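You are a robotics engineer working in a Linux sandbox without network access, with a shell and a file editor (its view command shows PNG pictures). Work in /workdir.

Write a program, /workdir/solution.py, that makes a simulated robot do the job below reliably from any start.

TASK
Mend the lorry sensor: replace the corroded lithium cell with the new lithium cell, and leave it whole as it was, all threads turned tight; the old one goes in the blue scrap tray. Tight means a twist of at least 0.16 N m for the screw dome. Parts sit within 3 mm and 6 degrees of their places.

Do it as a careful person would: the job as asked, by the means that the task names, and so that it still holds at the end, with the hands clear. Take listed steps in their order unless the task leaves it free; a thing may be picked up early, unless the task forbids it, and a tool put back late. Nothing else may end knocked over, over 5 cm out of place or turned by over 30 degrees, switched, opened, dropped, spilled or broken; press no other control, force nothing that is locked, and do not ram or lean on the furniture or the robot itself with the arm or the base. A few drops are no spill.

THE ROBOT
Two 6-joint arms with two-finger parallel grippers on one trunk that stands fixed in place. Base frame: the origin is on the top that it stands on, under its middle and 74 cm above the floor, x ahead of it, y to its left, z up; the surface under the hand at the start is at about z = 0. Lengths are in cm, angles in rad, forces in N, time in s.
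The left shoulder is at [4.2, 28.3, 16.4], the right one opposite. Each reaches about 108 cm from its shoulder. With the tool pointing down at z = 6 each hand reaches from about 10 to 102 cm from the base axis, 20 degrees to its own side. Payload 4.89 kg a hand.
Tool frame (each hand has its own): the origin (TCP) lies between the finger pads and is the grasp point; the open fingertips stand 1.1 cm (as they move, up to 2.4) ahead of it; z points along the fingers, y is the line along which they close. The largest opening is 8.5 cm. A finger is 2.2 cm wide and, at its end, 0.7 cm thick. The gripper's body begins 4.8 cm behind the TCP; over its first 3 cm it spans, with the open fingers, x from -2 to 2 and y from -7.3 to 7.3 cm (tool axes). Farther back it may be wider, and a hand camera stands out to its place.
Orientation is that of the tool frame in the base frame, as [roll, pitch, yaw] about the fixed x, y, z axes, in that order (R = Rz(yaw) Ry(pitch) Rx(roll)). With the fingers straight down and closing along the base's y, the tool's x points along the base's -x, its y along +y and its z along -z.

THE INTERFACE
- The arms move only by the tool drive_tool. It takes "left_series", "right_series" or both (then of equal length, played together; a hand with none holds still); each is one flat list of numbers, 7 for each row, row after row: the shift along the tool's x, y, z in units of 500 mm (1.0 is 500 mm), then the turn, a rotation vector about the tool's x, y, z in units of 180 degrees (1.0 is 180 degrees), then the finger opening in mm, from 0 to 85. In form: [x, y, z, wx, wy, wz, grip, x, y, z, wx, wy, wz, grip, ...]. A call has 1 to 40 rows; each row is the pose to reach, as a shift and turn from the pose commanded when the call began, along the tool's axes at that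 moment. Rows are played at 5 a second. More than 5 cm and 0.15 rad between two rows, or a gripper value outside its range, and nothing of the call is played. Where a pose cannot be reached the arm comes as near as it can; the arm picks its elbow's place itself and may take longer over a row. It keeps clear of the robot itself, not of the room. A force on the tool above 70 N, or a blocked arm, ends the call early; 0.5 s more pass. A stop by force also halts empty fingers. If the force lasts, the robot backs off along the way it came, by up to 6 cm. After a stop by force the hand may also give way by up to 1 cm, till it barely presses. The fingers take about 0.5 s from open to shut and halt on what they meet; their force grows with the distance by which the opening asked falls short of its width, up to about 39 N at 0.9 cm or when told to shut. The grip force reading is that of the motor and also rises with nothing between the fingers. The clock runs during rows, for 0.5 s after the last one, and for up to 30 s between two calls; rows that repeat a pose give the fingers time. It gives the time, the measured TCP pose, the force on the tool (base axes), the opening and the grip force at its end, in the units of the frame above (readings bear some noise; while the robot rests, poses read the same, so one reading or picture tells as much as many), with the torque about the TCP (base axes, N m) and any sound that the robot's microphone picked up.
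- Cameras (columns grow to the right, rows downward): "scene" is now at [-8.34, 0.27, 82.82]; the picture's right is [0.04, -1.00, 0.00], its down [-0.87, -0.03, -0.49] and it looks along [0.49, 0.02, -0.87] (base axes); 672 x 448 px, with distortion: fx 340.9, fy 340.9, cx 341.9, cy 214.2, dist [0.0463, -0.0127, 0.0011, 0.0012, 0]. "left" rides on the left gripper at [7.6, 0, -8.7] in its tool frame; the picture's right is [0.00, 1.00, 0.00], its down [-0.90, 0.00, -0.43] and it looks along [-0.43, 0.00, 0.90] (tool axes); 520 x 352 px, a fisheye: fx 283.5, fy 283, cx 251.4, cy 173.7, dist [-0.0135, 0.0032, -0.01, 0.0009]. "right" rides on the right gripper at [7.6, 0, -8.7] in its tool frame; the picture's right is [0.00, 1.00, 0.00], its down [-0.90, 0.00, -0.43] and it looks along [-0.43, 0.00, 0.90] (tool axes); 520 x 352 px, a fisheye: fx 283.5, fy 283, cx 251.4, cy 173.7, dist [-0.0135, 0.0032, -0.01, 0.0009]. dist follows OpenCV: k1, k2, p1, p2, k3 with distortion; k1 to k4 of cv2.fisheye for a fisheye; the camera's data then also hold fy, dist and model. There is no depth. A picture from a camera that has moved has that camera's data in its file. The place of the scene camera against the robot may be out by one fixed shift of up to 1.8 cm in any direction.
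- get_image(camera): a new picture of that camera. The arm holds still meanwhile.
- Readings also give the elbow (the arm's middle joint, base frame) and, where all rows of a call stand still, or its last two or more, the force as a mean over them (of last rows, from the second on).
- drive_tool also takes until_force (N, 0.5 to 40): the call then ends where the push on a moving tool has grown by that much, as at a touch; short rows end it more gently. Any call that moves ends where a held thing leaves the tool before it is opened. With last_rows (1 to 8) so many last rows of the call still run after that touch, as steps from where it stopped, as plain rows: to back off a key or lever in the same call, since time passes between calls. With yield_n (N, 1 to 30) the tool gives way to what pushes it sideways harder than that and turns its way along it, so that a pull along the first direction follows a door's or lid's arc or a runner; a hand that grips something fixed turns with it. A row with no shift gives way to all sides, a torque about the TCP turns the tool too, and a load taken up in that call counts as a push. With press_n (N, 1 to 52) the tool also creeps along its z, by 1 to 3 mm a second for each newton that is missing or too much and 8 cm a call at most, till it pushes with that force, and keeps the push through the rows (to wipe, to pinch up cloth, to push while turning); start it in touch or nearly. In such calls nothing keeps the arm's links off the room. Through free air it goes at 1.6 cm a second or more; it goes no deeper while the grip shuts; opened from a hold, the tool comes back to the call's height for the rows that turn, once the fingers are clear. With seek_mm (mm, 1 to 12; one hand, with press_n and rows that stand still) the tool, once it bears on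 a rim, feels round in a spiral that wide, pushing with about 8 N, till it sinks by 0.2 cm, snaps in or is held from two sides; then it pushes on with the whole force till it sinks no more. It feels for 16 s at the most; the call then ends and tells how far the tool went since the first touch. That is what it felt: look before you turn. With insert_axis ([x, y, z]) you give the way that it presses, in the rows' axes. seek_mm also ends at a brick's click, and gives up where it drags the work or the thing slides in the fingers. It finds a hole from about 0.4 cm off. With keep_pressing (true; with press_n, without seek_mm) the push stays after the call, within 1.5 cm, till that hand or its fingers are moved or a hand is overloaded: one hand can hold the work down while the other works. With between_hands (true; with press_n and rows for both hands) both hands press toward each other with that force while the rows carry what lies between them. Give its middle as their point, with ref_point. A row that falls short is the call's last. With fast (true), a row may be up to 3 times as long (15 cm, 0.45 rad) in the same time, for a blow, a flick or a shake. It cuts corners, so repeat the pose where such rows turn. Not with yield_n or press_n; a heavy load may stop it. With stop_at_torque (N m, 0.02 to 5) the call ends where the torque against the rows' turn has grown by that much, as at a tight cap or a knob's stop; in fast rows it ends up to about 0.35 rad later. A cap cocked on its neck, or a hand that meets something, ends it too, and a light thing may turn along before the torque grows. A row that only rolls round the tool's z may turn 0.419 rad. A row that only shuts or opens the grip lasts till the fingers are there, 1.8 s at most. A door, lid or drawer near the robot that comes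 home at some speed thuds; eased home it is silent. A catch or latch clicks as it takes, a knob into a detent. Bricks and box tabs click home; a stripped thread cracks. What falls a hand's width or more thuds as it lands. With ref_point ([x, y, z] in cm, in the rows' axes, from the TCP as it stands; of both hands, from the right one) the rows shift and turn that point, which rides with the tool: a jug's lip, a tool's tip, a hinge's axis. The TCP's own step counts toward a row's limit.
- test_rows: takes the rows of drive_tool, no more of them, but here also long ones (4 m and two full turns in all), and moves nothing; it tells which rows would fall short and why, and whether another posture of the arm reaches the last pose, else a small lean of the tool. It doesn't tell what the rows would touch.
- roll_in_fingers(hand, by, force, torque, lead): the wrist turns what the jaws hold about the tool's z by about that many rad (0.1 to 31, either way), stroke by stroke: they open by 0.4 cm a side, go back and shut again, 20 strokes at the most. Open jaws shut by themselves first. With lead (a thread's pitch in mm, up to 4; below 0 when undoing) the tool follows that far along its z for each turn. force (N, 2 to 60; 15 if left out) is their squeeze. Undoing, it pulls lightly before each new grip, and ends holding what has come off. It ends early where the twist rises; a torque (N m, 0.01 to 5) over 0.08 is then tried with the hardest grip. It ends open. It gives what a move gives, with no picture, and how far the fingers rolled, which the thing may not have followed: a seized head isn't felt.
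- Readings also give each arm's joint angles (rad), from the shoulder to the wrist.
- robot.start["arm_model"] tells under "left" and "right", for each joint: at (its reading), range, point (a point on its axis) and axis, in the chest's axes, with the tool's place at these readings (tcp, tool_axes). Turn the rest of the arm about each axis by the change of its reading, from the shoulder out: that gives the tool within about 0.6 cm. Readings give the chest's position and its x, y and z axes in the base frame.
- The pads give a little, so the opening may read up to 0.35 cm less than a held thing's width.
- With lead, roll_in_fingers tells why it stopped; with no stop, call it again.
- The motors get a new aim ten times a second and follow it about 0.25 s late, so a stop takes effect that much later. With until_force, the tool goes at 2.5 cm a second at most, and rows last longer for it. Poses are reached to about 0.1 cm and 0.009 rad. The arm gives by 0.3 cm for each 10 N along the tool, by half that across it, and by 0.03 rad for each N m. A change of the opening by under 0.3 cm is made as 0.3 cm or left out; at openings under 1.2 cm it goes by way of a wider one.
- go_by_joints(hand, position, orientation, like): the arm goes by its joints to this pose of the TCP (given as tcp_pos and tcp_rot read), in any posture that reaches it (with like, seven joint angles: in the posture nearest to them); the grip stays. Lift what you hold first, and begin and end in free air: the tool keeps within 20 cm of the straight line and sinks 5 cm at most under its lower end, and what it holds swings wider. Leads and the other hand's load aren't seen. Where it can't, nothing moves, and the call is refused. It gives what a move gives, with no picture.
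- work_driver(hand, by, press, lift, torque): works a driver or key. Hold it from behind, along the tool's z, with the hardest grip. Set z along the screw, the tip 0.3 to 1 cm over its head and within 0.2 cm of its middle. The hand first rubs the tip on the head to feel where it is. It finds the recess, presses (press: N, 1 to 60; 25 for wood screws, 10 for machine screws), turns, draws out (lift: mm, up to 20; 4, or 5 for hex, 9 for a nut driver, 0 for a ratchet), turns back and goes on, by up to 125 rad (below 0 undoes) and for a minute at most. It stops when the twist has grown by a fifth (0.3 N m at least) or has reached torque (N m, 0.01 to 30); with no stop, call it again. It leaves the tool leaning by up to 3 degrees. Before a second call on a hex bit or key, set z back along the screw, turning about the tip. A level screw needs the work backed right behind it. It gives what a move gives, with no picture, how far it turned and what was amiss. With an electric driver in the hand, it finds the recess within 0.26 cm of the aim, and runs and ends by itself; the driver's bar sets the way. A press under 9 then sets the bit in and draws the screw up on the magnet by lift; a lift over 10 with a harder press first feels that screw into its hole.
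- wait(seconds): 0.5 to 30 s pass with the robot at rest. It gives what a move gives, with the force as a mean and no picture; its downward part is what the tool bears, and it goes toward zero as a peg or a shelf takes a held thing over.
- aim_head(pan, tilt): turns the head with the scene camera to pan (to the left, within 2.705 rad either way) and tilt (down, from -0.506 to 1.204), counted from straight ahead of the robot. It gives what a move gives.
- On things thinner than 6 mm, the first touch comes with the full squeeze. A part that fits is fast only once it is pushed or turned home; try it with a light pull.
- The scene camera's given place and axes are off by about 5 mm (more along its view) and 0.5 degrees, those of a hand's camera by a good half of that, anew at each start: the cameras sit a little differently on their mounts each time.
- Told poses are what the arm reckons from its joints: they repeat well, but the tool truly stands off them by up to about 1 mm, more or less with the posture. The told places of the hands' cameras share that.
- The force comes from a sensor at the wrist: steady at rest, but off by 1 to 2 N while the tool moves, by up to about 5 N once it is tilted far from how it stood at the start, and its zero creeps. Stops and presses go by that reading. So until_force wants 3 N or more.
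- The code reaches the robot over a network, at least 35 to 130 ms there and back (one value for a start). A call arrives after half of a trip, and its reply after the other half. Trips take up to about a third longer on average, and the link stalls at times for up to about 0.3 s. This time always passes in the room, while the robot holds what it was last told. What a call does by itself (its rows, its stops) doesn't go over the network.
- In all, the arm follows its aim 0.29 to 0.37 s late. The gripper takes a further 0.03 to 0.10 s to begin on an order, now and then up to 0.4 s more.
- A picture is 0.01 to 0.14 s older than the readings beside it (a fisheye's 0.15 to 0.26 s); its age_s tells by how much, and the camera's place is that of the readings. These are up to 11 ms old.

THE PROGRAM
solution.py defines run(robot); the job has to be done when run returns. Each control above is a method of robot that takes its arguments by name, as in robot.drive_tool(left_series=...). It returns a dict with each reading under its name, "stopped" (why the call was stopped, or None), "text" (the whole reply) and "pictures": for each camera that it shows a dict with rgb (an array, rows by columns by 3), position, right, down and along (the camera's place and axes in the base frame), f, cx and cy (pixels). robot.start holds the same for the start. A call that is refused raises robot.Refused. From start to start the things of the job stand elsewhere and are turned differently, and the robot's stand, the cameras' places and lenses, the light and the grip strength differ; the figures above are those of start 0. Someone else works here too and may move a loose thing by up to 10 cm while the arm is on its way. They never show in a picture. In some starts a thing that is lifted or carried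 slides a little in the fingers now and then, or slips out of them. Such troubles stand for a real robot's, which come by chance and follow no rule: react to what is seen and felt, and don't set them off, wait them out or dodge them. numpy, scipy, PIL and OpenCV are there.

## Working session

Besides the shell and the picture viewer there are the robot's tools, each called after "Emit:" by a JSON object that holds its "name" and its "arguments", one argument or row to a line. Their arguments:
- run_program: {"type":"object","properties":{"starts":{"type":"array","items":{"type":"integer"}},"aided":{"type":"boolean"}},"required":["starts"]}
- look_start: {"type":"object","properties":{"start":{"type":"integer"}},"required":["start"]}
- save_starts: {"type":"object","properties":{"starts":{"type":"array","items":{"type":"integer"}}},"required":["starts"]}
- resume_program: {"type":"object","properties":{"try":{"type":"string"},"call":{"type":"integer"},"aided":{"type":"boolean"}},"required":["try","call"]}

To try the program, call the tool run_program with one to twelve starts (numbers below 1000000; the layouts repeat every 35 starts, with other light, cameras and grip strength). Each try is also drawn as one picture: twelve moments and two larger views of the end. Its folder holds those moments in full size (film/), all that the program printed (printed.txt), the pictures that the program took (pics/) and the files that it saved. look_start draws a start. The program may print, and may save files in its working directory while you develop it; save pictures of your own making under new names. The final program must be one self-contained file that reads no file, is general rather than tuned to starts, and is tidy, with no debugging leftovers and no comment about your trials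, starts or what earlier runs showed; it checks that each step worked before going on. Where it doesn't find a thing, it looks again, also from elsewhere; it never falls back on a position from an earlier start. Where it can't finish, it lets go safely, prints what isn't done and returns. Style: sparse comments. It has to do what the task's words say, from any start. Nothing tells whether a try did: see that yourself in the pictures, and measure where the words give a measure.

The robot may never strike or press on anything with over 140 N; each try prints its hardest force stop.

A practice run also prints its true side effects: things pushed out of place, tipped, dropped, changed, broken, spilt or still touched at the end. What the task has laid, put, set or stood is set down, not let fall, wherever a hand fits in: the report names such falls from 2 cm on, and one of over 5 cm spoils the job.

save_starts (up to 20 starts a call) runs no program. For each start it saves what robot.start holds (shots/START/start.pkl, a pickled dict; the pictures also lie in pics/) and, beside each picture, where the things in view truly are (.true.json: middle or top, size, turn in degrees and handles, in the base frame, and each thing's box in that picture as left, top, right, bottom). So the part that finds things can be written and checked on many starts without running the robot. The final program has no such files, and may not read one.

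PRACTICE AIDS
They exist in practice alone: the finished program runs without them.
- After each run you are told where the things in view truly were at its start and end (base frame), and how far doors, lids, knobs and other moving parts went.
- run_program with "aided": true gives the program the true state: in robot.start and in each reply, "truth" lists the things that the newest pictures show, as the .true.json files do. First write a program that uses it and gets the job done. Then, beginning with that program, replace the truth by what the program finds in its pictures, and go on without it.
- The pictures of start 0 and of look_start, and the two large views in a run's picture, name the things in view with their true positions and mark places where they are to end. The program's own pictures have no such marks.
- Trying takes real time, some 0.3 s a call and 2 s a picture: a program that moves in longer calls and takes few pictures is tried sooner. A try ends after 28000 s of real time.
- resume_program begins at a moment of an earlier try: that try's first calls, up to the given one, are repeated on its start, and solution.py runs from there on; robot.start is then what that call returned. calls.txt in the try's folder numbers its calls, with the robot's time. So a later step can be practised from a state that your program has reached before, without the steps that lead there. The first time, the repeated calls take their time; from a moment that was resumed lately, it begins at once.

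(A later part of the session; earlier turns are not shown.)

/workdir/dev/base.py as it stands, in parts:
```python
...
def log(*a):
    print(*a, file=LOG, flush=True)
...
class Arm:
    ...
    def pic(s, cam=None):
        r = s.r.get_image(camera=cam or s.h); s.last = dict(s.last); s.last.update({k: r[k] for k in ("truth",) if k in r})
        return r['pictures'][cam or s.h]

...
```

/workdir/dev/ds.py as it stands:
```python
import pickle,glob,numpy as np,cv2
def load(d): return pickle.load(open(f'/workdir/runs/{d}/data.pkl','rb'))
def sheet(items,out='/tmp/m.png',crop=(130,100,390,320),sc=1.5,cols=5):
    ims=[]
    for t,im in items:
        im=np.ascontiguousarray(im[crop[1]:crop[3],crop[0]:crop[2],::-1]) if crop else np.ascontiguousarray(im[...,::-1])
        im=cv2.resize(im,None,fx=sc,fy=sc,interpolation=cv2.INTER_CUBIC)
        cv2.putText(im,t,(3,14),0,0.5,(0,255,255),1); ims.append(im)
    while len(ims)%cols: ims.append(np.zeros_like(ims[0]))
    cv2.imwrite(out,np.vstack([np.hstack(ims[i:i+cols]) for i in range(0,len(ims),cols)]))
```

```bash
cd /workdir; cat > dev/vis.py <<'EOF'
import cv2
import numpy as np
from scipy.spatial.transform import Rotation

# Lengths in cm. A pose is [x, y, z, yaw, pitch, roll] of the middle of a thing's underside.
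X, Y, Z, YAW, PITCH, ROLL = range(6)
LIGHT, GREEN, WARM = range(3)


def frame(pose):
    return Rotation.from_euler('ZYX', pose[3:6]).as_matrix()


def placed(points, pose):
    return np.asarray(points, float) @ frame(pose).T + pose[:3]


def at(xy, z):
    return np.array([xy[0], xy[1], z], float)


def wrap(angle, period=2 * np.pi):
    return (angle + period / 2) % period - period / 2


def circle(radius, z, x=0.0, n=40):
    a = np.linspace(0, 2 * np.pi, n, endpoint=False)
    return np.c_[x + radius * np.cos(a), radius * np.sin(a), np.full(n, z)]


def oblong(hx, hy, z, corner=0.0):
    if not corner:
        return np.array([[hx, hy, z], [-hx, hy, z], [-hx, -hy, z], [hx, -hy, z]], float)
    a = np.linspace(0, np.pi / 2, 6)
    return np.vstack([np.c_[sx * (hx - corner) + corner * np.cos(a + k * np.pi / 2),
                            sy * (hy - corner) + corner * np.sin(a + k * np.pi / 2), np.full(6, z)]
                      for k, (sx, sy) in enumerate([(1, 1), (-1, 1), (-1, -1), (1, -1)])])


def along(loop, spacing):
    """Evenly spaced points on a closed polygon, with their tangents."""
    side = np.roll(loop, -1, 0) - loop
    length = np.linalg.norm(side, axis=1) + 1e-9
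    ends = np.cumsum(length)
    n = max(10, int(ends[-1] / spacing))
    s = (np.arange(n) + 0.5) * ends[-1] / n
    i = np.searchsorted(ends, s)
    tangent = side[i] / length[i, None]
    return loop[i] + tangent * (s - ends[i] + length[i])[:, None], tangent


def sample(image, uv):
    uv = np.asarray(uv, np.float32)
    flat = uv.reshape(-1, uv.shape[-2], 2)
    out = cv2.remap(image, flat, None, cv2.INTER_LINEAR, borderMode=cv2.BORDER_REPLICATE)
    return out.reshape(uv.shape[:-1] + image.shape[2:])


def tints(rgb):
    """Log brightness, greenness and warmth; the last two hardly change with shade."""
    r, g, b = np.moveaxis(np.log(np.maximum(rgb, 0) + 6.0), -1, 0)
    return np.stack([(r + g + b) / 3, g - (r + b) / 2, r - b], -1)


class View:
    """One picture with its camera model, white-balanced on the green board."""

    def __init__(self, pic, mount=np.zeros(6)):
        self.pic = pic
        self.aim(mount)
        rgb = pic['rgb'].astype(np.float32)
        t = tints(cv2.blur(rgb, (5, 5))[::4, ::4])
        mat = (t[..., GREEN] > 0.17) & (np.abs(t[..., WARM]) < 0.45) & (t[..., LIGHT] > 3.5)
        cast = np.median(t[mat], 0) if mat.sum() > 200 else (4.6, 0.28, 0.0)
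        self.rgb = rgb * np.exp([-cast[WARM] / 2, 0.28 - cast[GREEN], cast[WARM] / 2]).astype(np.float32)
        r, g, b = np.moveaxis(cv2.GaussianBlur(self.rgb, (0, 0), 0.7), -1, 0)
        self.linear = np.dstack([(r + g + b) / 3, g - (r + b) / 2, r - b])
        self.hidden = np.ones(rgb.shape[:2], np.uint8)
        self.hidden[3:-3, 3:-3] = 0

    def aim(self, mount):
        axes = np.array([self.pic['right'], self.pic['down'], self.pic['along']], float).T
        self.eye = self.pic['position'] + axes @ mount[:3]
        self.axes = axes @ Rotation.from_rotvec(mount[3:]).as_matrix()

    def project(self, points):
        q = (np.asarray(points, float) - self.eye) @ self.axes
        k = self.pic['dist']
        if self.pic['model'] == 'fisheye':
            r = np.hypot(q[..., 0], q[..., 1]) + 1e-9
            t = np.arctan2(r, q[..., 2])
            s = np.minimum(t, 1.3) ** 2
            gain = t * (1 + s * (k[0] + s * (k[1] + s * (k[2] + s * k[3])))) / r
            x, y = q[..., 0] * gain, q[..., 1] * gain
        else:
            a, b = np.moveaxis(q[..., :2] / np.maximum(q[..., 2:], 1e-3), -1, 0)
            r = a * a + b * b
            s = np.minimum(r, 2.0)
            gain = 1 + s * (k[0] + s * (k[1] + s * k[4]))
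            x = a * gain + 2 * k[2] * a * b + k[3] * (r + 2 * a * a)
            y = b * gain + 2 * k[3] * a * b + k[2] * (r + 2 * b * b)
        return np.stack([self.pic['cx'] + self.pic['f'] * x, self.pic['cy'] + self.pic['fy'] * y], -1)

    def silhouette(self, solid):
        """Indices of the corners of a convex solid that make its outline."""
        q = (solid - self.eye) @ self.axes
        flat = q[:, :2] / np.maximum(q[:, 2:], 0.5)
        return cv2.convexHull(flat.astype(np.float32) * 1000, returnPoints=False)[:, 0]

    def cover(self, solids, margin=2):
        """The mask of hidden pixels with these convex solids added."""
        mask = self.hidden.copy()
        for solid in solids:
            loop = solid[self.silhouette(solid)]
            uv = self.project(along(loop, 0.1)[0]).clip(-2000, 2000).round().astype(np.int32)
            cv2.fillPoly(mask, [uv], 1)
            cv2.polylines(mask, [uv], True, 1, 2 * margin + 1)
        return mask

    def plan(self, middle, half, z, step, yaw=0.0):
        """The level z seen from above: its points, their colours and which are in sight."""
        s = np.arange(-round(half / step), round(half / step) + 1) * step
        u, v = np.meshgrid(s, s)
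        points = placed(np.dstack([u, v, 0 * u]), np.r_[middle[:2], z, yaw, 0, 0])
        uv = self.project(points)
        return points, sample(self.rgb, uv), sample(self.hidden, uv.round()) == 0


class Line:
    """A contour of a model: where a channel rises (sign 1) or falls (-1) outwards, or has a ridge (0)."""

    def __init__(self, points, channel, sign, solid=False, spacing=0.15, keep=None):
        self.points, self.channel, self.sign = np.vstack(points), channel, sign
        self.solid, self.spacing, self.keep = solid, spacing, keep

    def match(self, view, pose, reach, hidden):
        """Points in sight: place in the model, normal in the picture, the edge found, its weight."""
        loop = self.points[view.silhouette(placed(self.points, pose))] if self.solid else self.points
        points, tangent = along(loop, self.spacing)
        uv = view.project(placed(points, pose))
        t = view.project(placed(points + 0.01 * tangent, pose)) - uv
        t /= np.linalg.norm(t, axis=1, keepdims=True) + 1e-12
        normal = np.c_[t[:, 1], -t[:, 0]]
        normal *= np.sign(np.sum(normal * (uv - uv.mean(0))))
        ok = sample(hidden, uv.round()) == 0
        if self.keep:
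            ok &= self.keep(points)
        points, uv, t, normal = points[ok], uv[ok], t[ok], normal[ok]
        if not ok.any():
            return points, normal, uv, np.zeros(0)
        s = np.arange(-2 * int(reach) - 6, 2 * int(reach) + 7) * 0.5
        strip = uv[:, None, None] + normal[:, None, None] * s[:, None] + t[:, None, None] * np.array([-1.2, 0, 1.2])[:, None, None]
        profile = sample(view.linear, strip).mean(1)
        value, light = profile[..., self.channel], profile[..., LIGHT] + 8
        if self.sign:
            gain = self.sign * (value[:, 7:-3] - value[:, 3:-7]) / light.mean(1, keepdims=True)
            if self.channel != LIGHT:
                tint = value / light
                gain *= np.clip(self.sign * (tint[:, 10:] - tint[:, :-10]) / 0.1, 0, 1)
        else:
            gain = (value[:, 5:-5] - np.maximum(value[:, 10:], value[:, :-10]) / 2
                    - (value[:, 10:] + value[:, :-10]) / 4) / light.mean(1, keepdims=True)
        s = s[5:-5]
        i = 1 + np.argmax(gain[:, 1:-1] * (1 - 0.4 * (s[1:-1] / reach) ** 2), 1)
        a, b, c = (gain[np.arange(len(i)), i + k] for k in (-1, 0, 1))
        offset = s[i] + 0.25 * np.clip((a - c) / np.minimum(a - 2 * b + c, -1e-6), -2, 2)
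        weight = np.clip((b - 0.02) / 0.06, 0, 1) * (b >= 0.98 * np.maximum(a, c))
        return points, normal, uv + normal * offset[:, None], weight


def solve(residual, start, spread, weight, scale):
    """Robust least squares with a prior of that spread round zero."""
    x = np.array(start, float)
    for _ in range(4):
        r = residual(x)
        jac = np.stack([(residual(x + d) - r) / 1e-4 for d in np.eye(len(x)) * 1e-4], 1)
        w = weight / (1 + (r / scale) ** 2) ** 2
        prior = 1 / np.asarray(spread, float) ** 2
        x -= np.linalg.solve(jac.T @ (w[:, None] * jac) + np.diag(prior), jac.T @ (w * r) + prior * x)
    return x
EOF
cat > dev/dims.py <<'EOF'
import sys; sys.path.insert(0,'/workdir/dev')
from ds import *
from vis import *
np.set_printoptions(precision=3,suppress=True,linewidth=200)
def tipz(w): return float(np.interp(w, [0, 1.4, 2.4, 3.5, 4.5, 5.8, 7.0, 8.5], [2.4, 2.39, 2.35, 2.26, 2.11, 1.88, 1.56, 1.05]))
def box(x,y,z): return np.array([[a,b,c] for a in x for b in y for c in z],float)
def fingers(p,R,w):
    t=tipz(w); out=[]
    for s in(-1,1):
        out.append(box((-1.1,1.1),(s*w/2,s*(w/2+.75)),(t-3.9,t))@R.T+p)
        out.append(np.vstack([box((-.8,.8),(s*(w/2+.7),s*(w/2+1.3)),(t-1.2,)),box((-1.6,1.6),(s*(w/2+.6),s*(w/2+2.4)),(t-3.9,))])@R.T+p)
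        out.append(box((-2,2),(s*(w/2),s*7.3),(t-3.7,-5))@R.T+p)
    return out
def mk(d,mount=np.zeros(6)):
    v=View(d['pic'],mount); v.hidden=v.cover(fingers(*d['pose'],d['op']),3); return v
def tp(d,n,h):
    t=d['truth'][n]; return np.r_[t['centre'][:2],t['centre'][2]-h/2,np.radians(t['yaw']),0,0]
def draw(v,M,pose,hid=None,sc=3):
    im=cv2.resize(np.clip(v.rgb*1.3,0,255).astype(np.uint8),None,fx=sc,fy=sc,interpolation=cv2.INTER_CUBIC)
    h=cv2.resize(v.hidden if hid is None else hid,None,fx=sc,fy=sc,interpolation=cv2.INTER_NEAREST)
    cv2.drawContours(im,cv2.findContours(h,cv2.RETR_LIST,cv2.CHAIN_APPROX_NONE)[0],-1,(0,0,255),1)
    for P,N,U,W in M:
        if len(P)==0: continue
        for u,f,w in zip(v.project(placed(P,pose)),U,W):
            cv2.circle(im,tuple(((u+.5)*sc-.5).round().astype(int).tolist()),1,(255,0,255),-1)
            if w>0.3: cv2.circle(im,tuple(((f+.5)*sc-.5).round().astype(int).tolist()),1,(0,255,255),-1)
    return im
if __name__=='__main__':
    def model(q):
        return [Line([oblong(q[0],q[1],q[3],q[2]),oblong(q[0],q[1],0,q[2])],GREEN,1,True,0.2),
                Line([circle(q[4],1.25),circle(q[4],q[5]),circle(q[4]-.15,q[5]+.15)],WARM,-1,True,0.2)]
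    q0=np.array([6.2,2.9,1.0,1.2,2.9,5.2]); it=[]
    for s in range(1,9):
        D=[d for d in load(f'014_start{s}') if d['tag']=='cal']; V=[mk(d) for d in D]
        pose0=tp(D[0],'lorry sensor body',4.2); x=np.zeros(3+6+6)
        def unpack(x):
            pose=pose0.copy(); pose[[0,1,3]]+=x[:3]; return pose,x[3:9],q0+x[9:]
        for reach in(10,6,3,2,2):
            pose,m,q=unpack(x); L=model(q); M=[]
            for v in V:
                v.aim(m); M.append([L[0].match(v,pose,reach,v.cover([placed(L[1].points,pose)])),L[1].match(v,pose,reach,v.hidden)])
            def res(x):
                pose,m,qq=unpack(x); r=[]
                for v,ms in zip(V,M):
                    v.aim(m)
                    for k,(P,N,U,W) in enumerate(ms):
                        if k==0: P=P*[qq[0]/q[0],qq[1]/q[1],qq[3]/q[3]]
                        else: P=P*[qq[4]/q[4],qq[4]/q[4],1]+np.outer(P[:,2]>3,[0,0,qq[5]-q[5]])
                        r.append(((v.project(placed(P,pose))-U)*N).sum(1))
                return np.concatenate(r)
            W=np.concatenate([m[3] for ms in M for m in ms])
            x=solve(res,x,[5,5,1]+[.1]*3+[.002]*3+[.3]*6,W,reach/2.5)
        r=res(x); pose,m,q=unpack(x)
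        print(s,'dpose',x[:3],'mount',m[:3],m[3:]*1000,'q',q,'med %.2f inl %.2f'%(np.median(np.abs(r[W>.3])),(W*(np.abs(r)<1)).mean()))
        if s in(2,7): it+=[('',draw(V[k],M[k],pose)) for k in (1,4)]
    sheet(it,crop=(300,100,1260,900),sc=0.9,cols=2)
EOF
python3 dev/dims.py
```

```text
1 dpose [ 0.059  0.098 -0.006] mount [ 0.079 -0.342 -0.139] [1.55  3.275 1.308] q [6.095 2.795 1.    1.074 2.858 4.991] med 0.18 inl 0.91
2 dpose [ 0.104 -0.075 -0.   ] mount [ 0.191 -0.001  0.045] [-2.649 -3.379 -2.102] q [6.225 2.843 1.    1.13  2.918 5.104] med 0.25 inl 0.89
3 dpose [ 0.012  0.018 -0.004] mount [ 0.001  0.132 -0.001] [-0.496  3.505  1.695] q [6.181 2.881 1.    0.925 2.903 4.973] med 0.21 inl 0.89
4 dpose [ 0.093 -0.089  0.005] mount [ 0.028 -0.206  0.172] [-2.671  3.146  1.423] q [6.145 2.867 1.    1.028 2.883 5.046] med 0.18 inl 0.89
5 dpose [ 0.011  0.036 -0.005] mount [ 0.129 -0.064 -0.037] [ 0.076  0.473 -0.163] q [6.137 2.813 1.    1.063 2.877 5.004] med 0.21 inl 0.91
6 dpose [-0.073 -0.094 -0.006] mount [ 0.058 -0.243  0.11 ] [0.955 1.515 0.502] q [6.174 2.861 1.    0.982 2.908 4.983] med 0.27 inl 0.87
7 dpose [ 0.168 -0.088  0.002] mount [ 0.176 -0.169  0.109] [0.512 3.097 0.844] q [6.204 2.893 1.    0.996 2.914 5.042] med 0.22 inl 0.88
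8 dpose [ 0.161  0.146 -0.002] mount [-0.135  0.184  0.138] [-3.571 -1.553 -0.305] q [6.18  2.885 1.    0.998 2.901 5.044] med 0.20 inl 0.87
```

View /tmp/m.png

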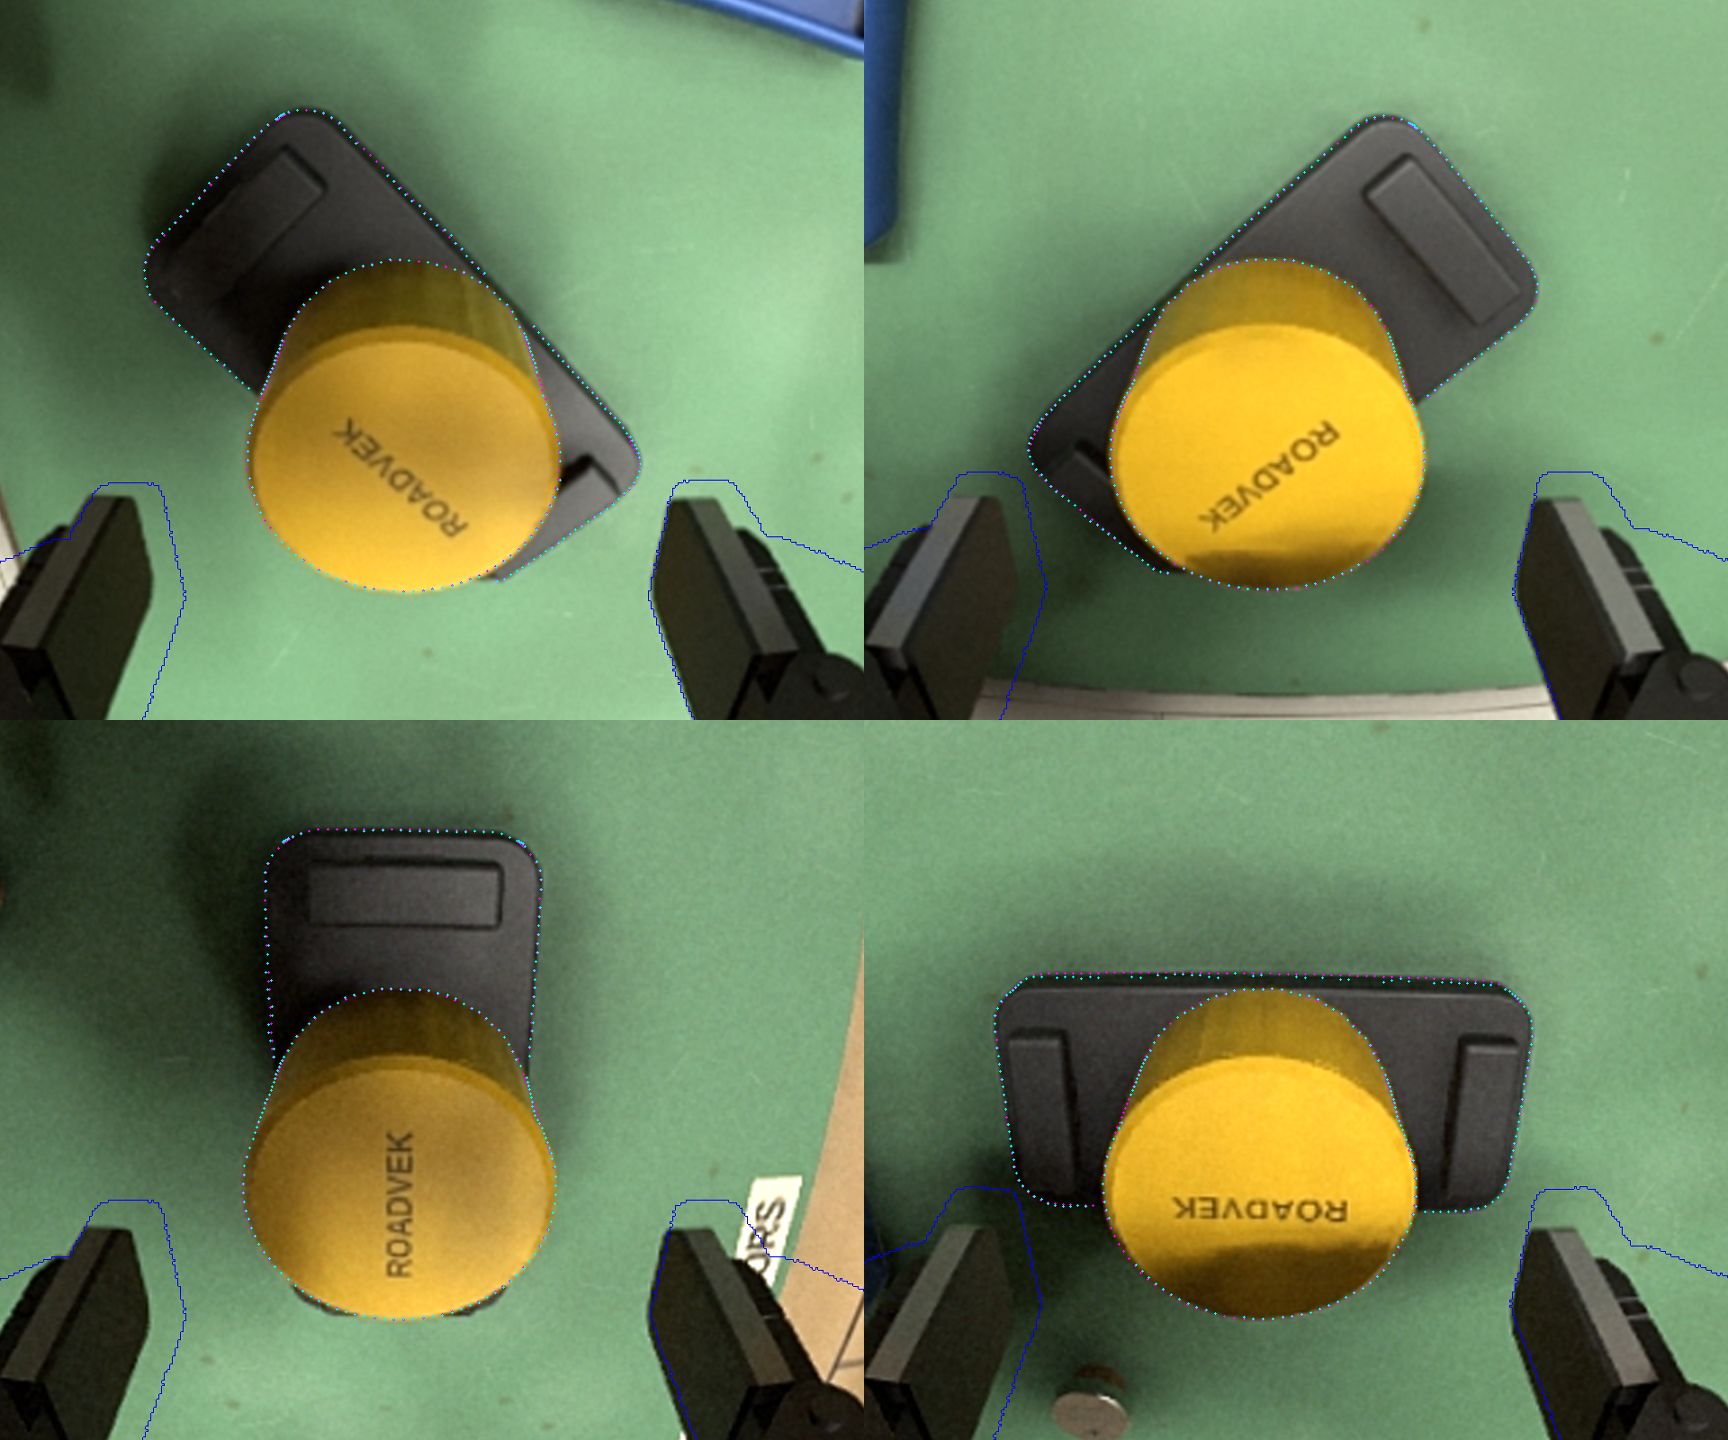

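```bash
cd /workdir; cat > dev/dims2.py <<'EOF'
from dims import *
import sys
def regamma(v,g):
    r,gg,b=np.moveaxis(cv2.GaussianBlur(110*(v.rgb/110)**g,(0,0),0.7),-1,0)
    v.linear=np.dstack([(r+gg+b)/3,gg-(r+b)/2,r-b])
def model(q):
    return [Line([oblong(6.2,2.9,q[0],1.0),oblong(6.2,2.9,0,1.0)],GREEN,1,True,0.2),
            Line([circle(2.9,1.25),circle(2.9,q[1]),circle(2.9-.2,q[1]+.2)],WARM,-1,True,0.2)]
for g in (1,2.2):
  print('gamma',g)
  for s in range(1,9):
    D=[d for d in load(f'014_start{s}') if d['tag']=='cal']; V=[mk(d) for d in D]
    for v in V: regamma(v,g)
    q0=np.array([1.1,5.05])
    pose0=tp(D[0],'lorry sensor body',4.2); x=np.zeros(3+6+5)
    def unpack(x):
        pose=pose0.copy(); pose[[0,1,3]]+=x[:3]; return pose,x[3:9],q0+x[9:11]
    for reach in(10,6,3,2,2):
        pose,m,q=unpack(x); L=model(q); M=[]
        for v in V:
            v.aim(m); M.append([L[0].match(v,pose,reach,v.cover([placed(L[1].points,pose)])),L[1].match(v,pose,reach,v.hidden)])
        def res(x):
            pose,m,qq=unpack(x); r=[]
            for v,ms in zip(V,M):
                v.aim(m); c=np.array([v.pic['cx'],v.pic['cy']])
                for k,(P,N,U,W) in enumerate(ms):
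                    if k==0: P=P*[1,1,qq[0]/q[0]]
                    else: P=P+np.outer(P[:,2]>3,[0,0,qq[1]-q[1]])
                    r.append((((v.project(placed(P,pose))-c)*(1+x[13])+c-U)*N).sum(1)+x[11+k])
            return np.concatenate(r)
        W=np.concatenate([m[3] for ms in M for m in ms])
        x=solve(res,x,[5,5,1]+[1]*3+[.02]*3+[.3]*2+[3,3,.1],W,reach/2.5)
    r=res(x); pose,m,q=unpack(x)
    print(s,'mount',m[:3],(m[3:]*1000).round(1),'q',q,'bias',x[11:13].round(2),'f %.4f'%x[13],'med %.2f inl %.2f'%(np.median(np.abs(r[W>.3])),(W*(np.abs(r)<1)).mean()))
EOF
cd dev; python3 dims2.py
```

```text
gamma 1
1 mount [ 0.101 -0.345 -0.52 ] [1.7 2.  2.4] q [1.058 5.01 ] bias [-1.15 -0.33] f 0.0147 med 0.20 inl 0.77
2 mount [ 0.28  -0.014 -0.569] [-2.9 -8.  -1.5] q [1.133 5.134] bias [-0.75 -0.13] f 0.0282 med 0.18 inl 0.35
3 mount [ 0.001  0.148 -0.012] [-0.5  3.4  3.8] q [0.97  5.012] bias [-0.3   0.02] f -0.0011 med 0.20 inl 0.86
4 mount [ 0.036 -0.28   0.127] [-6.8  2.8  3.2] q [1.066 5.054] bias [-0.47 -0.05] f -0.0018 med 0.16 inl 0.82
5 mount [ 0.174 -0.003 -0.384] [ 3.8 -2.   1.7] q [1.054 4.984] bias [-1.09 -0.32] f 0.0184 med 0.22 inl 0.73
6 mount [ 0.036 -0.237  0.075] [ 1.7  2.7 -0.6] q [0.983 4.96 ] bias [-0.63  0.01] f 0.0046 med 0.24 inl 0.81
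7 mount [ 0.156 -0.156  0.191] [ 1.5  4.2 -0.3] q [1.001 5.015] bias [-0.3   0.05] f -0.0001 med 0.22 inl 0.87
8 mount [-0.16   0.15   0.132] [-6.  -0.2 -3.3] q [1.041 5.061] bias [-0.31  0.04] f -0.0011 med 0.20 inl 0.85
gamma 2.2
1 mount [ 0.09  -0.405 -0.369] [-2.3  2.6  1.1] q [1.072 5.047] bias [-0.27 -0.39] f 0.0021 med 0.16 inl 0.79
2 mount [0.337 0.016 0.095] [ -1.6 -11.7  10.4] q [1.044 5.083] bias [-0.05 -0.28] f 0.0048 med 0.20 inl 0.76
3 mount [-0.006  0.141  0.021] [-1.7  3.8  3.5] q [1.002 5.043] bias [ 0.13 -0.17] f -0.0038 med 0.18 inl 0.82
4 mount [ 0.045 -0.332  0.199] [-8.8  2.3  2.6] q [1.008 4.989] bias [ 0.07 -0.09] f -0.0036 med 0.18 inl 0.82
5 mount [ 0.167 -0.046 -0.223] [-0.5 -1.7  2.2] q [1.126 5.082] bias [-0.5  -0.62] f 0.0069 med 0.22 inl 0.81
6 mount [ 0.045 -0.254  0.244] [-1.   2.3 -1.1] q [1.031 5.024] bias [-0.03 -0.23] f -0.0060 med 0.20 inl 0.76
7 mount [ 0.177 -0.209  0.282] [-2.   3.2  2.1] q [1.018 5.027] bias [ 0.19 -0.01] f -0.0063 med 0.19 inl 0.79
8 mount [-0.145  0.136  0.263] [-5.8 -0.9 -3. ] q [0.986 4.99 ] bias [ 0.05 -0.13] f -0.0038 med 0.20 inl 0.82
```

```bash
cd /workdir/dev; python3 - <<'EOF'
s=open('vis.py').read()
s=s.replace("cv2.GaussianBlur(self.rgb, (0, 0), 0.7)","cv2.GaussianBlur(110 * (self.rgb / 110) ** 2.2, (0, 0), 0.7)")
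s=s.replace("profile[..., LIGHT] + 8","profile[..., LIGHT] + 2").replace("/ 0.1, 0, 1)","/ 0.2, 0, 1)").replace("(b - 0.02) / 0.06","(b - 0.04) / 0.12")
s+='''

def shifted(pose, delta):
    c, s = np.cos(pose[YAW]), np.sin(pose[YAW])
    return pose + np.r_[c * delta[X] - s * delta[Y], s * delta[X] + c * delta[Y], delta[2:6]]


def fit(views, lines, start, spread, blockers=(), reaches=(7, 4, 2, 2), mount=None):
    """Lay a model on its edges in the views. Returns the pose and, for each line, the share found.

    spread bounds the pose's change along its own axes; a given mount is refined in place.
    """
    spread = np.r_[spread, [0.35] * 3 + [0.005] * 3 if mount is not None else [0] * 6, [0.5] * len(lines)]
    free = np.flatnonzero(spread)
    x = np.zeros(len(spread))
    if mount is not None:
        x[6:12] = mount

    def residual(values):
        x[free] = values
        pose = shifted(start, x)
        turn = frame(pose).T
        if mount is not None:
            for view in views:
                view.aim(x[6:12])
        return np.concatenate([np.sum((view.project(points @ turn + pose[:3]) - found) * normal, 1) + x[12 + k]
                               for view, k, points, normal, found, _ in pairs])

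    for reach in reaches:
        pose = shifted(start, x)
        pairs = []
        for view in views:
            hidden = view.cover([placed(solid, pose) for solid in blockers])
            pairs += [(view, k) + line.match(view, pose, reach, view.hidden if line.front else hidden)
                      for k, line in enumerate(lines)]
        weight = np.concatenate([pair[-1] for pair in pairs])
        if weight.sum() < 5:
            return pose, np.zeros(len(lines))
        miss = residual(solve(residual, x[free], spread[free], weight * 0.5, reach / 2.5))
    if mount is not None:
        mount[:] = x[6:12]
    owner = np.concatenate([np.full(len(pair[-1]), pair[1]) for pair in pairs])
    good = (weight > 0.3) & (np.abs(miss) < 1.0)
    fit.last = pairs, x, miss
    return shifted(start, x), np.array([good[owner == k].sum() / max(8, np.sum(owner == k)) for k in range(len(lines))])
'''
s=s.replace("solid=False, spacing=0.15, keep=None):","solid=False, spacing=0.15, keep=None, front=False):").replace("self.solid, self.spacing, self.keep = solid, spacing, keep","self.solid, self.spacing, self.keep, self.front = solid, spacing, keep, front")
open('vis.py','w').write(s)
EOF
cat > dims3.py <<'EOF'
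from dims import *
PLATE=Line([oblong(6.2,2.9,1.03,1.0),oblong(6.2,2.9,0,1.0)],GREEN,1,True,0.2)
DS=np.vstack([circle(2.9,1.25),circle(2.9,5.03),circle(2.7,5.25)])
def calib(D):
    D=[d for d in D if d['tag']=='cal'][-6:]; V=[mk(d) for d in D]; m=np.zeros(6)
    p,q=fit(V,[PLATE,Line([DS],WARM,-1,True,0.2,front=True)],tp(D[0],'lorry sensor body',4.2),[5,5,0,1,0,0],[DS],(10,6,3,2,2),m)
    return m,p,q
if __name__=='__main__':
    import time; MO={}; it=[]
    for s in range(1,9):
        D=load(f'014_start{s}'); t=time.time(); m,p,q=calib(D); MO[s]=m; print(s,m,p,q,fit.last[1][12:],round(time.time()-t,1))
        if s in (3,8):
          for tag,k,n,h,z in (('near round radio board',-1,'round radio board',1.1,.16),('near cell clamp',-1,'cell clamp',.8,.8),('body empty',0,'lorry sensor body',4.2,2.0),('near new lithium cell',0,'new lithium cell',.8,.77)):
            d=[d for d in D if d['tag']==tag][k]; v=mk(d,m); p=tp(d,n,h)
            im=v.plan(p,3.0,p[2]+z,0.0125,p[3])[1]; im=np.clip(im*1.2,0,255).astype(np.uint8)
            for g in range(0,481,80): im[g,::4]=255; im[::4,g]=255
            it.append((tag,im))
    pickle.dump(MO,open('mo.pkl','wb')); sheet(it,crop=None,sc=1,cols=4)
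EOF
python3 dims3.py
```

```text
1 [ 0.094 -0.41  -0.328 -0.002  0.002  0.001] [38.864  8.192  1.1   -2.256  0.     0.   ] [0.853 0.748] [-0.149 -0.312] 0.2
2 [ 0.23  -0.02   0.239 -0.003 -0.005 -0.003] [37.305  7.625  1.1   -0.823  0.     0.   ] [0.908 0.741] [-0.074 -0.183] 0.2
3 [-0.007  0.132 -0.025 -0.002  0.004  0.002] [30.513  3.217  1.1   -1.837  0.     0.   ] [0.895 0.792] [-0.075 -0.204] 0.2
4 [ 0.038 -0.286  0.121 -0.007  0.003  0.001] [37.794 13.11   1.1   -1.793  0.     0.   ] [0.885 0.801] [-0.004 -0.196] 0.2
5 [ 0.142 -0.086 -0.094 -0.001 -0.    -0.   ] [36.717  6.832  1.1   -2.343  0.     0.   ] [0.87  0.706] [-0.162 -0.388] 0.2
6 [ 0.061 -0.249  0.139 -0.001  0.001  0.   ] [25.531  8.904  1.1   -1.244  0.     0.   ] [0.899 0.761] [-0.141 -0.274] 0.2
7 [ 0.172 -0.196  0.193 -0.001  0.003  0.001] [26.57   1.61   1.1   -1.588  0.     0.   ] [0.864 0.792] [-0.013 -0.134] 0.2
8 [-0.124  0.171  0.179 -0.005 -0.002 -0.001] [40.263 11.447  1.1   -1.573  0.     0.   ] [0.809 0.799] [-0.067 -0.223] 0.2
```

View /tmp/m.png

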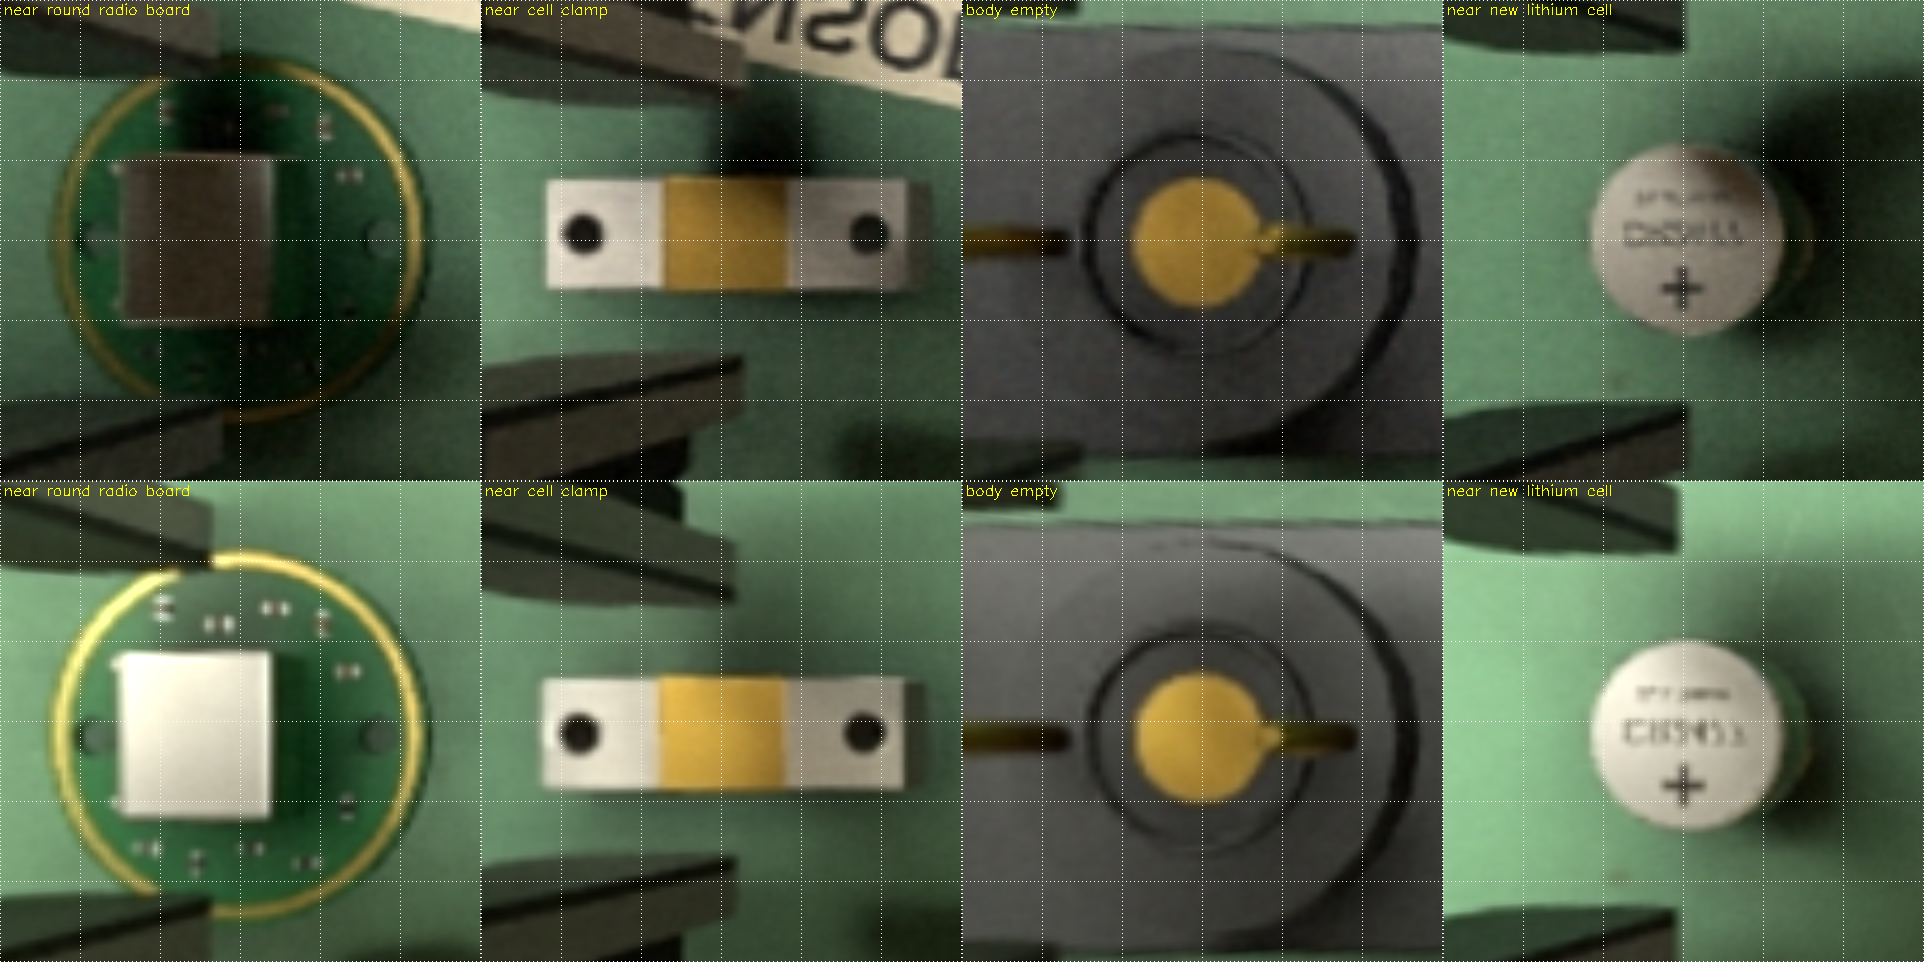

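```bash
cd /workdir/dev; cat > dims4.py <<'EOF'
from dims3 import *
MO=pickle.load(open('mo.pkl','rb'))
CAN=np.vstack([oblong(.9,1.0,.16),oblong(.9,1.0,1.0)])
ends=lambda h:(lambda p:np.abs(p[:,0])>h-0.01)
MODELS={
 'disc':('round radio board',1.05,1.1,[Line([circle(2.22,.16)],WARM,0),Line([oblong(.9,1.0,1.0)],GREEN,1,front=True,spacing=.1),Line([oblong(.9,1.0,1.0)],LIGHT,-1,front=True,spacing=.1)],[CAN]),
 'clamp':('cell clamp',.8,1.1,[Line([oblong(2.25,.7,.8)],GREEN,1,keep=lambda p:np.abs(p[:,0])>.9),Line([oblong(2.25,.7,.8)],LIGHT,-1),Line([oblong(.8,.7,.8)],WARM,-1,spacing=.1),Line([circle(.24,.8,1.77)],LIGHT,1,spacing=.1),Line([circle(.24,.8,-1.77)],LIGHT,1,spacing=.1)],[]),
 'new':('new lithium cell',.77,1.9,[Line([circle(1.2,.77)],GREEN,1)],[]),
 'dome':('screw dome',4.1,1.1,[Line([circle(2.9,0),circle(2.9,3.8),circle(2.7,4.0)],WARM,-1,True,.2)],[]),
}
DS_={s:load(f'014_start{s}') for s in range(1,9)}
for name,(n,h,z0,L,B) in MODELS.items():
    acc=[]
    for s,D in DS_.items():
        if s==7 and name=='clamp': continue
        ds=[[d for d in D if d['tag']==t+' '+n][-1] for t in('hover','near','around')]
        V=[mk(d,MO[s]) for d in ds]; p0=tp(ds[0],n,h); p0[2]=z0
        p,q=fit(V,L,p0,[1,1,0,.3*(name in('disc','clamp')),0,0],B); pairs,x,_=fit.last
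        each=[fit([v],L,p0,[1,1,0,.3*(name in('disc','clamp')),0,0],B) for v in V]
        R=frame(p)
        print(name,s,'vs truth',((p-p0)[[0,1,3]]*[10,10,57]).round(1),q.round(2),'single',[(np.r_[(R.T@(e[:3]-p[:3]))[:2]*10,(e[3]-p[3])*57]).round(1).tolist() for e,_ in each])
        row=[]
        for k in range(len(L)):
            ps=[a for a in pairs if a[1]==k]
            def res(y):
                return np.concatenate([((v.project(placed((P-L[k].points.mean(0)*[1,1,0])*[1+y[0],1+y[1],1]+L[k].points.mean(0)*[1,1,0]+[y[3],0,0]+np.outer(P[:,2]>.1,[0,0,y[2]]),p))-U)*N).sum(1) for v,_,P,N,U,W in ps])
            row.append(solve(res,np.zeros(4),[.2,.2,.3,.3],np.concatenate([a[-1] for a in ps]),.7))
        acc.append(row)
    print(' sx,sy,dz,dx per line',np.median(acc,0).round(3).tolist())
EOF
python3 dims4.py
```

```text
disc 1 vs truth [-0.1  0.6 -0.3] [0.99 0.39 0.84] single [[0.0, 0.1, 0.0], [0.0, -0.1, 0.3], [0.0, -0.1, -0.6]]
disc 2 vs truth [ 1.7 -1.3  1.1] [0.96 0.04 0.61] single [[0.1, 0.2, -1.3], [-0.2, -0.1, 0.2], [0.1, -0.2, -2.2]]
disc 3 vs truth [-0.1 -0.1 -0.4] [0.99 0.32 0.68] single [[0.1, 0.0, 0.7], [-0.2, -0.1, -0.5], [0.0, 0.1, 0.1]]
disc 4 vs truth [ 0.4 -1.2 -0.4] [0.99 0.2  0.79] single [[-0.1, 0.2, -0.2], [0.1, -0.0, 1.1], [0.1, -0.2, 0.5]]
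disc 5 vs truth [0.2 0.1 0. ] [1.   0.26 0.89] single [[-0.0, -0.0, -0.4], [0.0, 0.1, 0.4], [0.1, 0.0, -0.5]]
disc 6 vs truth [-0.5 -1.7  0.6] [0.94 0.06 0.52] single [[0.0, -0.2, 1.3], [0.1, 0.4, -2.3], [-0.0, -0.2, 1.0]]
disc 7 vs truth [ 2.  -2.1 -0.2] [0.96 0.3  0.68] single [[-0.0, 0.3, 0.2], [0.0, 0.0, 0.1], [0.1, -0.3, 1.4]]
disc 8 vs truth [ 2.1  0.2 -0.4] [0.99 0.07 0.67] single [[0.0, 0.1, -0.3], [-0.0, -0.3, -0.1], [0.0, 0.1, 0.2]]
 sx,sy,dz,dx per line [[-0.006, -0.005, -0.017, -0.009], [-0.073, -0.014, -0.028, -0.018], [-0.026, -0.032, -0.006, 0.007]]
clamp 1 vs truth [-0.2  0.  -0.6] [0.   0.87 0.65 1.   0.91] single [[0.0, -0.0, -0.1], [-0.0, -0.1, -0.1], [0.0, 0.1, -0.0]]
clamp 2 vs truth [ 1.1 -1.3 -0.1] [0.   0.86 0.92 0.71 0.93] single [[-0.2, -0.1, -0.0], [0.3, -0.1, -0.2], [-0.1, 0.1, -0.1]]
clamp 3 vs truth [-1.  -0.3 -0.1] [0.1  0.92 0.67 0.84 0.98] single [[-0.1, -0.1, -0.1], [0.2, 0.1, 0.4], [0.0, -0.0, -0.3]]
clamp 4 vs truth [ 0.8 -1.2 -0.2] [0.04 0.83 0.57 0.69 0.69] single [[-0.7, 0.1, 0.2], [0.0, 0.1, 0.2], [0.2, -0.1, -0.0]]
clamp 5 vs truth [ 0.5 -0.5 -0. ] [0.15 0.88 0.72 0.93 0.93] single [[-0.3, 0.1, -0.2], [-0.0, 0.1, -0.1], [0.1, -0.1, -0.0]]
clamp 6 vs truth [-0.8 -1.5 -0.1] [0.   0.87 0.99 0.67 0.87] single [[-0.2, -0.0, -0.0], [0.2, 0.0, 0.2], [-0.0, -0.0, -0.2]]
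clamp 8 vs truth [ 1.5 -0.1 -0.2] [0.01 0.94 0.96 0.93 1.  ] single [[-0.4, 0.1, -0.1], [0.0, -0.0, -0.0], [0.1, -0.0, -0.0]]
 sx,sy,dz,dx per line [[-0.025, -0.079, -0.025, 0.021], [0.006, -0.021, -0.124, -0.079], [0.049, -0.005, -0.009, -0.035], [0.088, 0.099, -0.061, -0.02], [0.066, 0.07, -0.071, -0.071]]
new 1 vs truth [ 0.7 -0.7  0. ] [0.35] single [[-0.3, -0.6, 0.0], [-0.4, -0.4, 0.0], [0.1, 0.0, 0.0]]
new 2 vs truth [ 1.  -1.8  0. ] [0.57] single [[-0.1, -0.3, 0.0], [0.2, 0.0, 0.0], [-0.5, 0.0, 0.0]]
new 3 vs truth [-0.3  0.4  0. ] [0.36] single [[1.2, 0.6, 0.0], [0.8, 0.4, 0.0], [0.2, -0.6, 0.0]]
new 4 vs truth [ 0.9 -1.9  0. ] [0.56] single [[-0.7, -0.2, 0.0], [0.0, 0.1, 0.0], [-0.5, -0.2, 0.0]]
new 5 vs truth [0.6 0.1 0. ] [0.4] single [[0.8, -0.3, 0.0], [0.2, 0.5, 0.0], [-0.1, -0.1, 0.0]]
new 6 vs truth [-0.2 -1.5  0. ] [0.56] single [[0.7, 0.6, 0.0], [-0.2, 0.1, 0.0], [0.3, -0.3, 0.0]]
new 7 vs truth [ 0.8 -2.8  0. ] [0.36] single [[-0.4, -0.5, 0.0], [-0.3, -0.1, 0.0], [-0.5, 1.1, 0.0]]
new 8 vs truth [ 1.9 -1.   0. ] [0.39] single [[-1.0, -1.6, 0.0], [0.1, 0.2, 0.0], [0.2, -0.1, 0.0]]
 sx,sy,dz,dx per line [[-0.015, 0.002, -0.006, 0.001]]
dome 1 vs truth [-0.1  0.5  0. ] [0.83] single [[0.1, 0.2, 0.0], [0.1, -0.1, 0.0], [-0.1, -0.1, 0.0]]
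dome 2 vs truth [ 1.4 -1.5  0. ] [0.79] single [[-0.1, 0.3, 0.0], [-0.1, -0.2, 0.0], [0.2, -0.1, 0.0]]
dome 3 vs truth [-0.8  0.2  0. ] [0.77] single [[-0.2, 0.0, 0.0], [0.0, -0.1, 0.0], [0.2, 0.0, 0.0]]
dome 4 vs truth [ 0.6 -0.2  0. ] [0.8] single [[0.0, -0.1, 0.0], [0.0, 0.1, 0.0], [-0.1, -0.1, 0.0]]
dome 5 vs truth [0.2 0.9 0. ] [0.73] single [[-0.1, -0.2, 0.0], [0.1, 0.1, 0.0], [-0.0, 0.3, 0.0]]
dome 6 vs truth [-0.6 -1.1  0. ] [0.82] single [[0.3, 0.1, 0.0], [-0.1, -0.0, 0.0], [-0.1, -0.0, 0.0]]
dome 7 vs truth [ 0.8 -0.7  0. ] [0.77] single [[-0.2, 0.1, 0.0], [0.1, -0.1, 0.0], [0.3, -0.2, 0.0]]
dome 8 vs truth [1.9 1.3 0. ] [0.84] single [[-0.3, -0.2, 0.0], [0.1, 0.1, 0.0], [0.1, 0.1, 0.0]]
 sx,sy,dz,dx per line [[-0.001, -0.001, 0.003, -0.001]]
```

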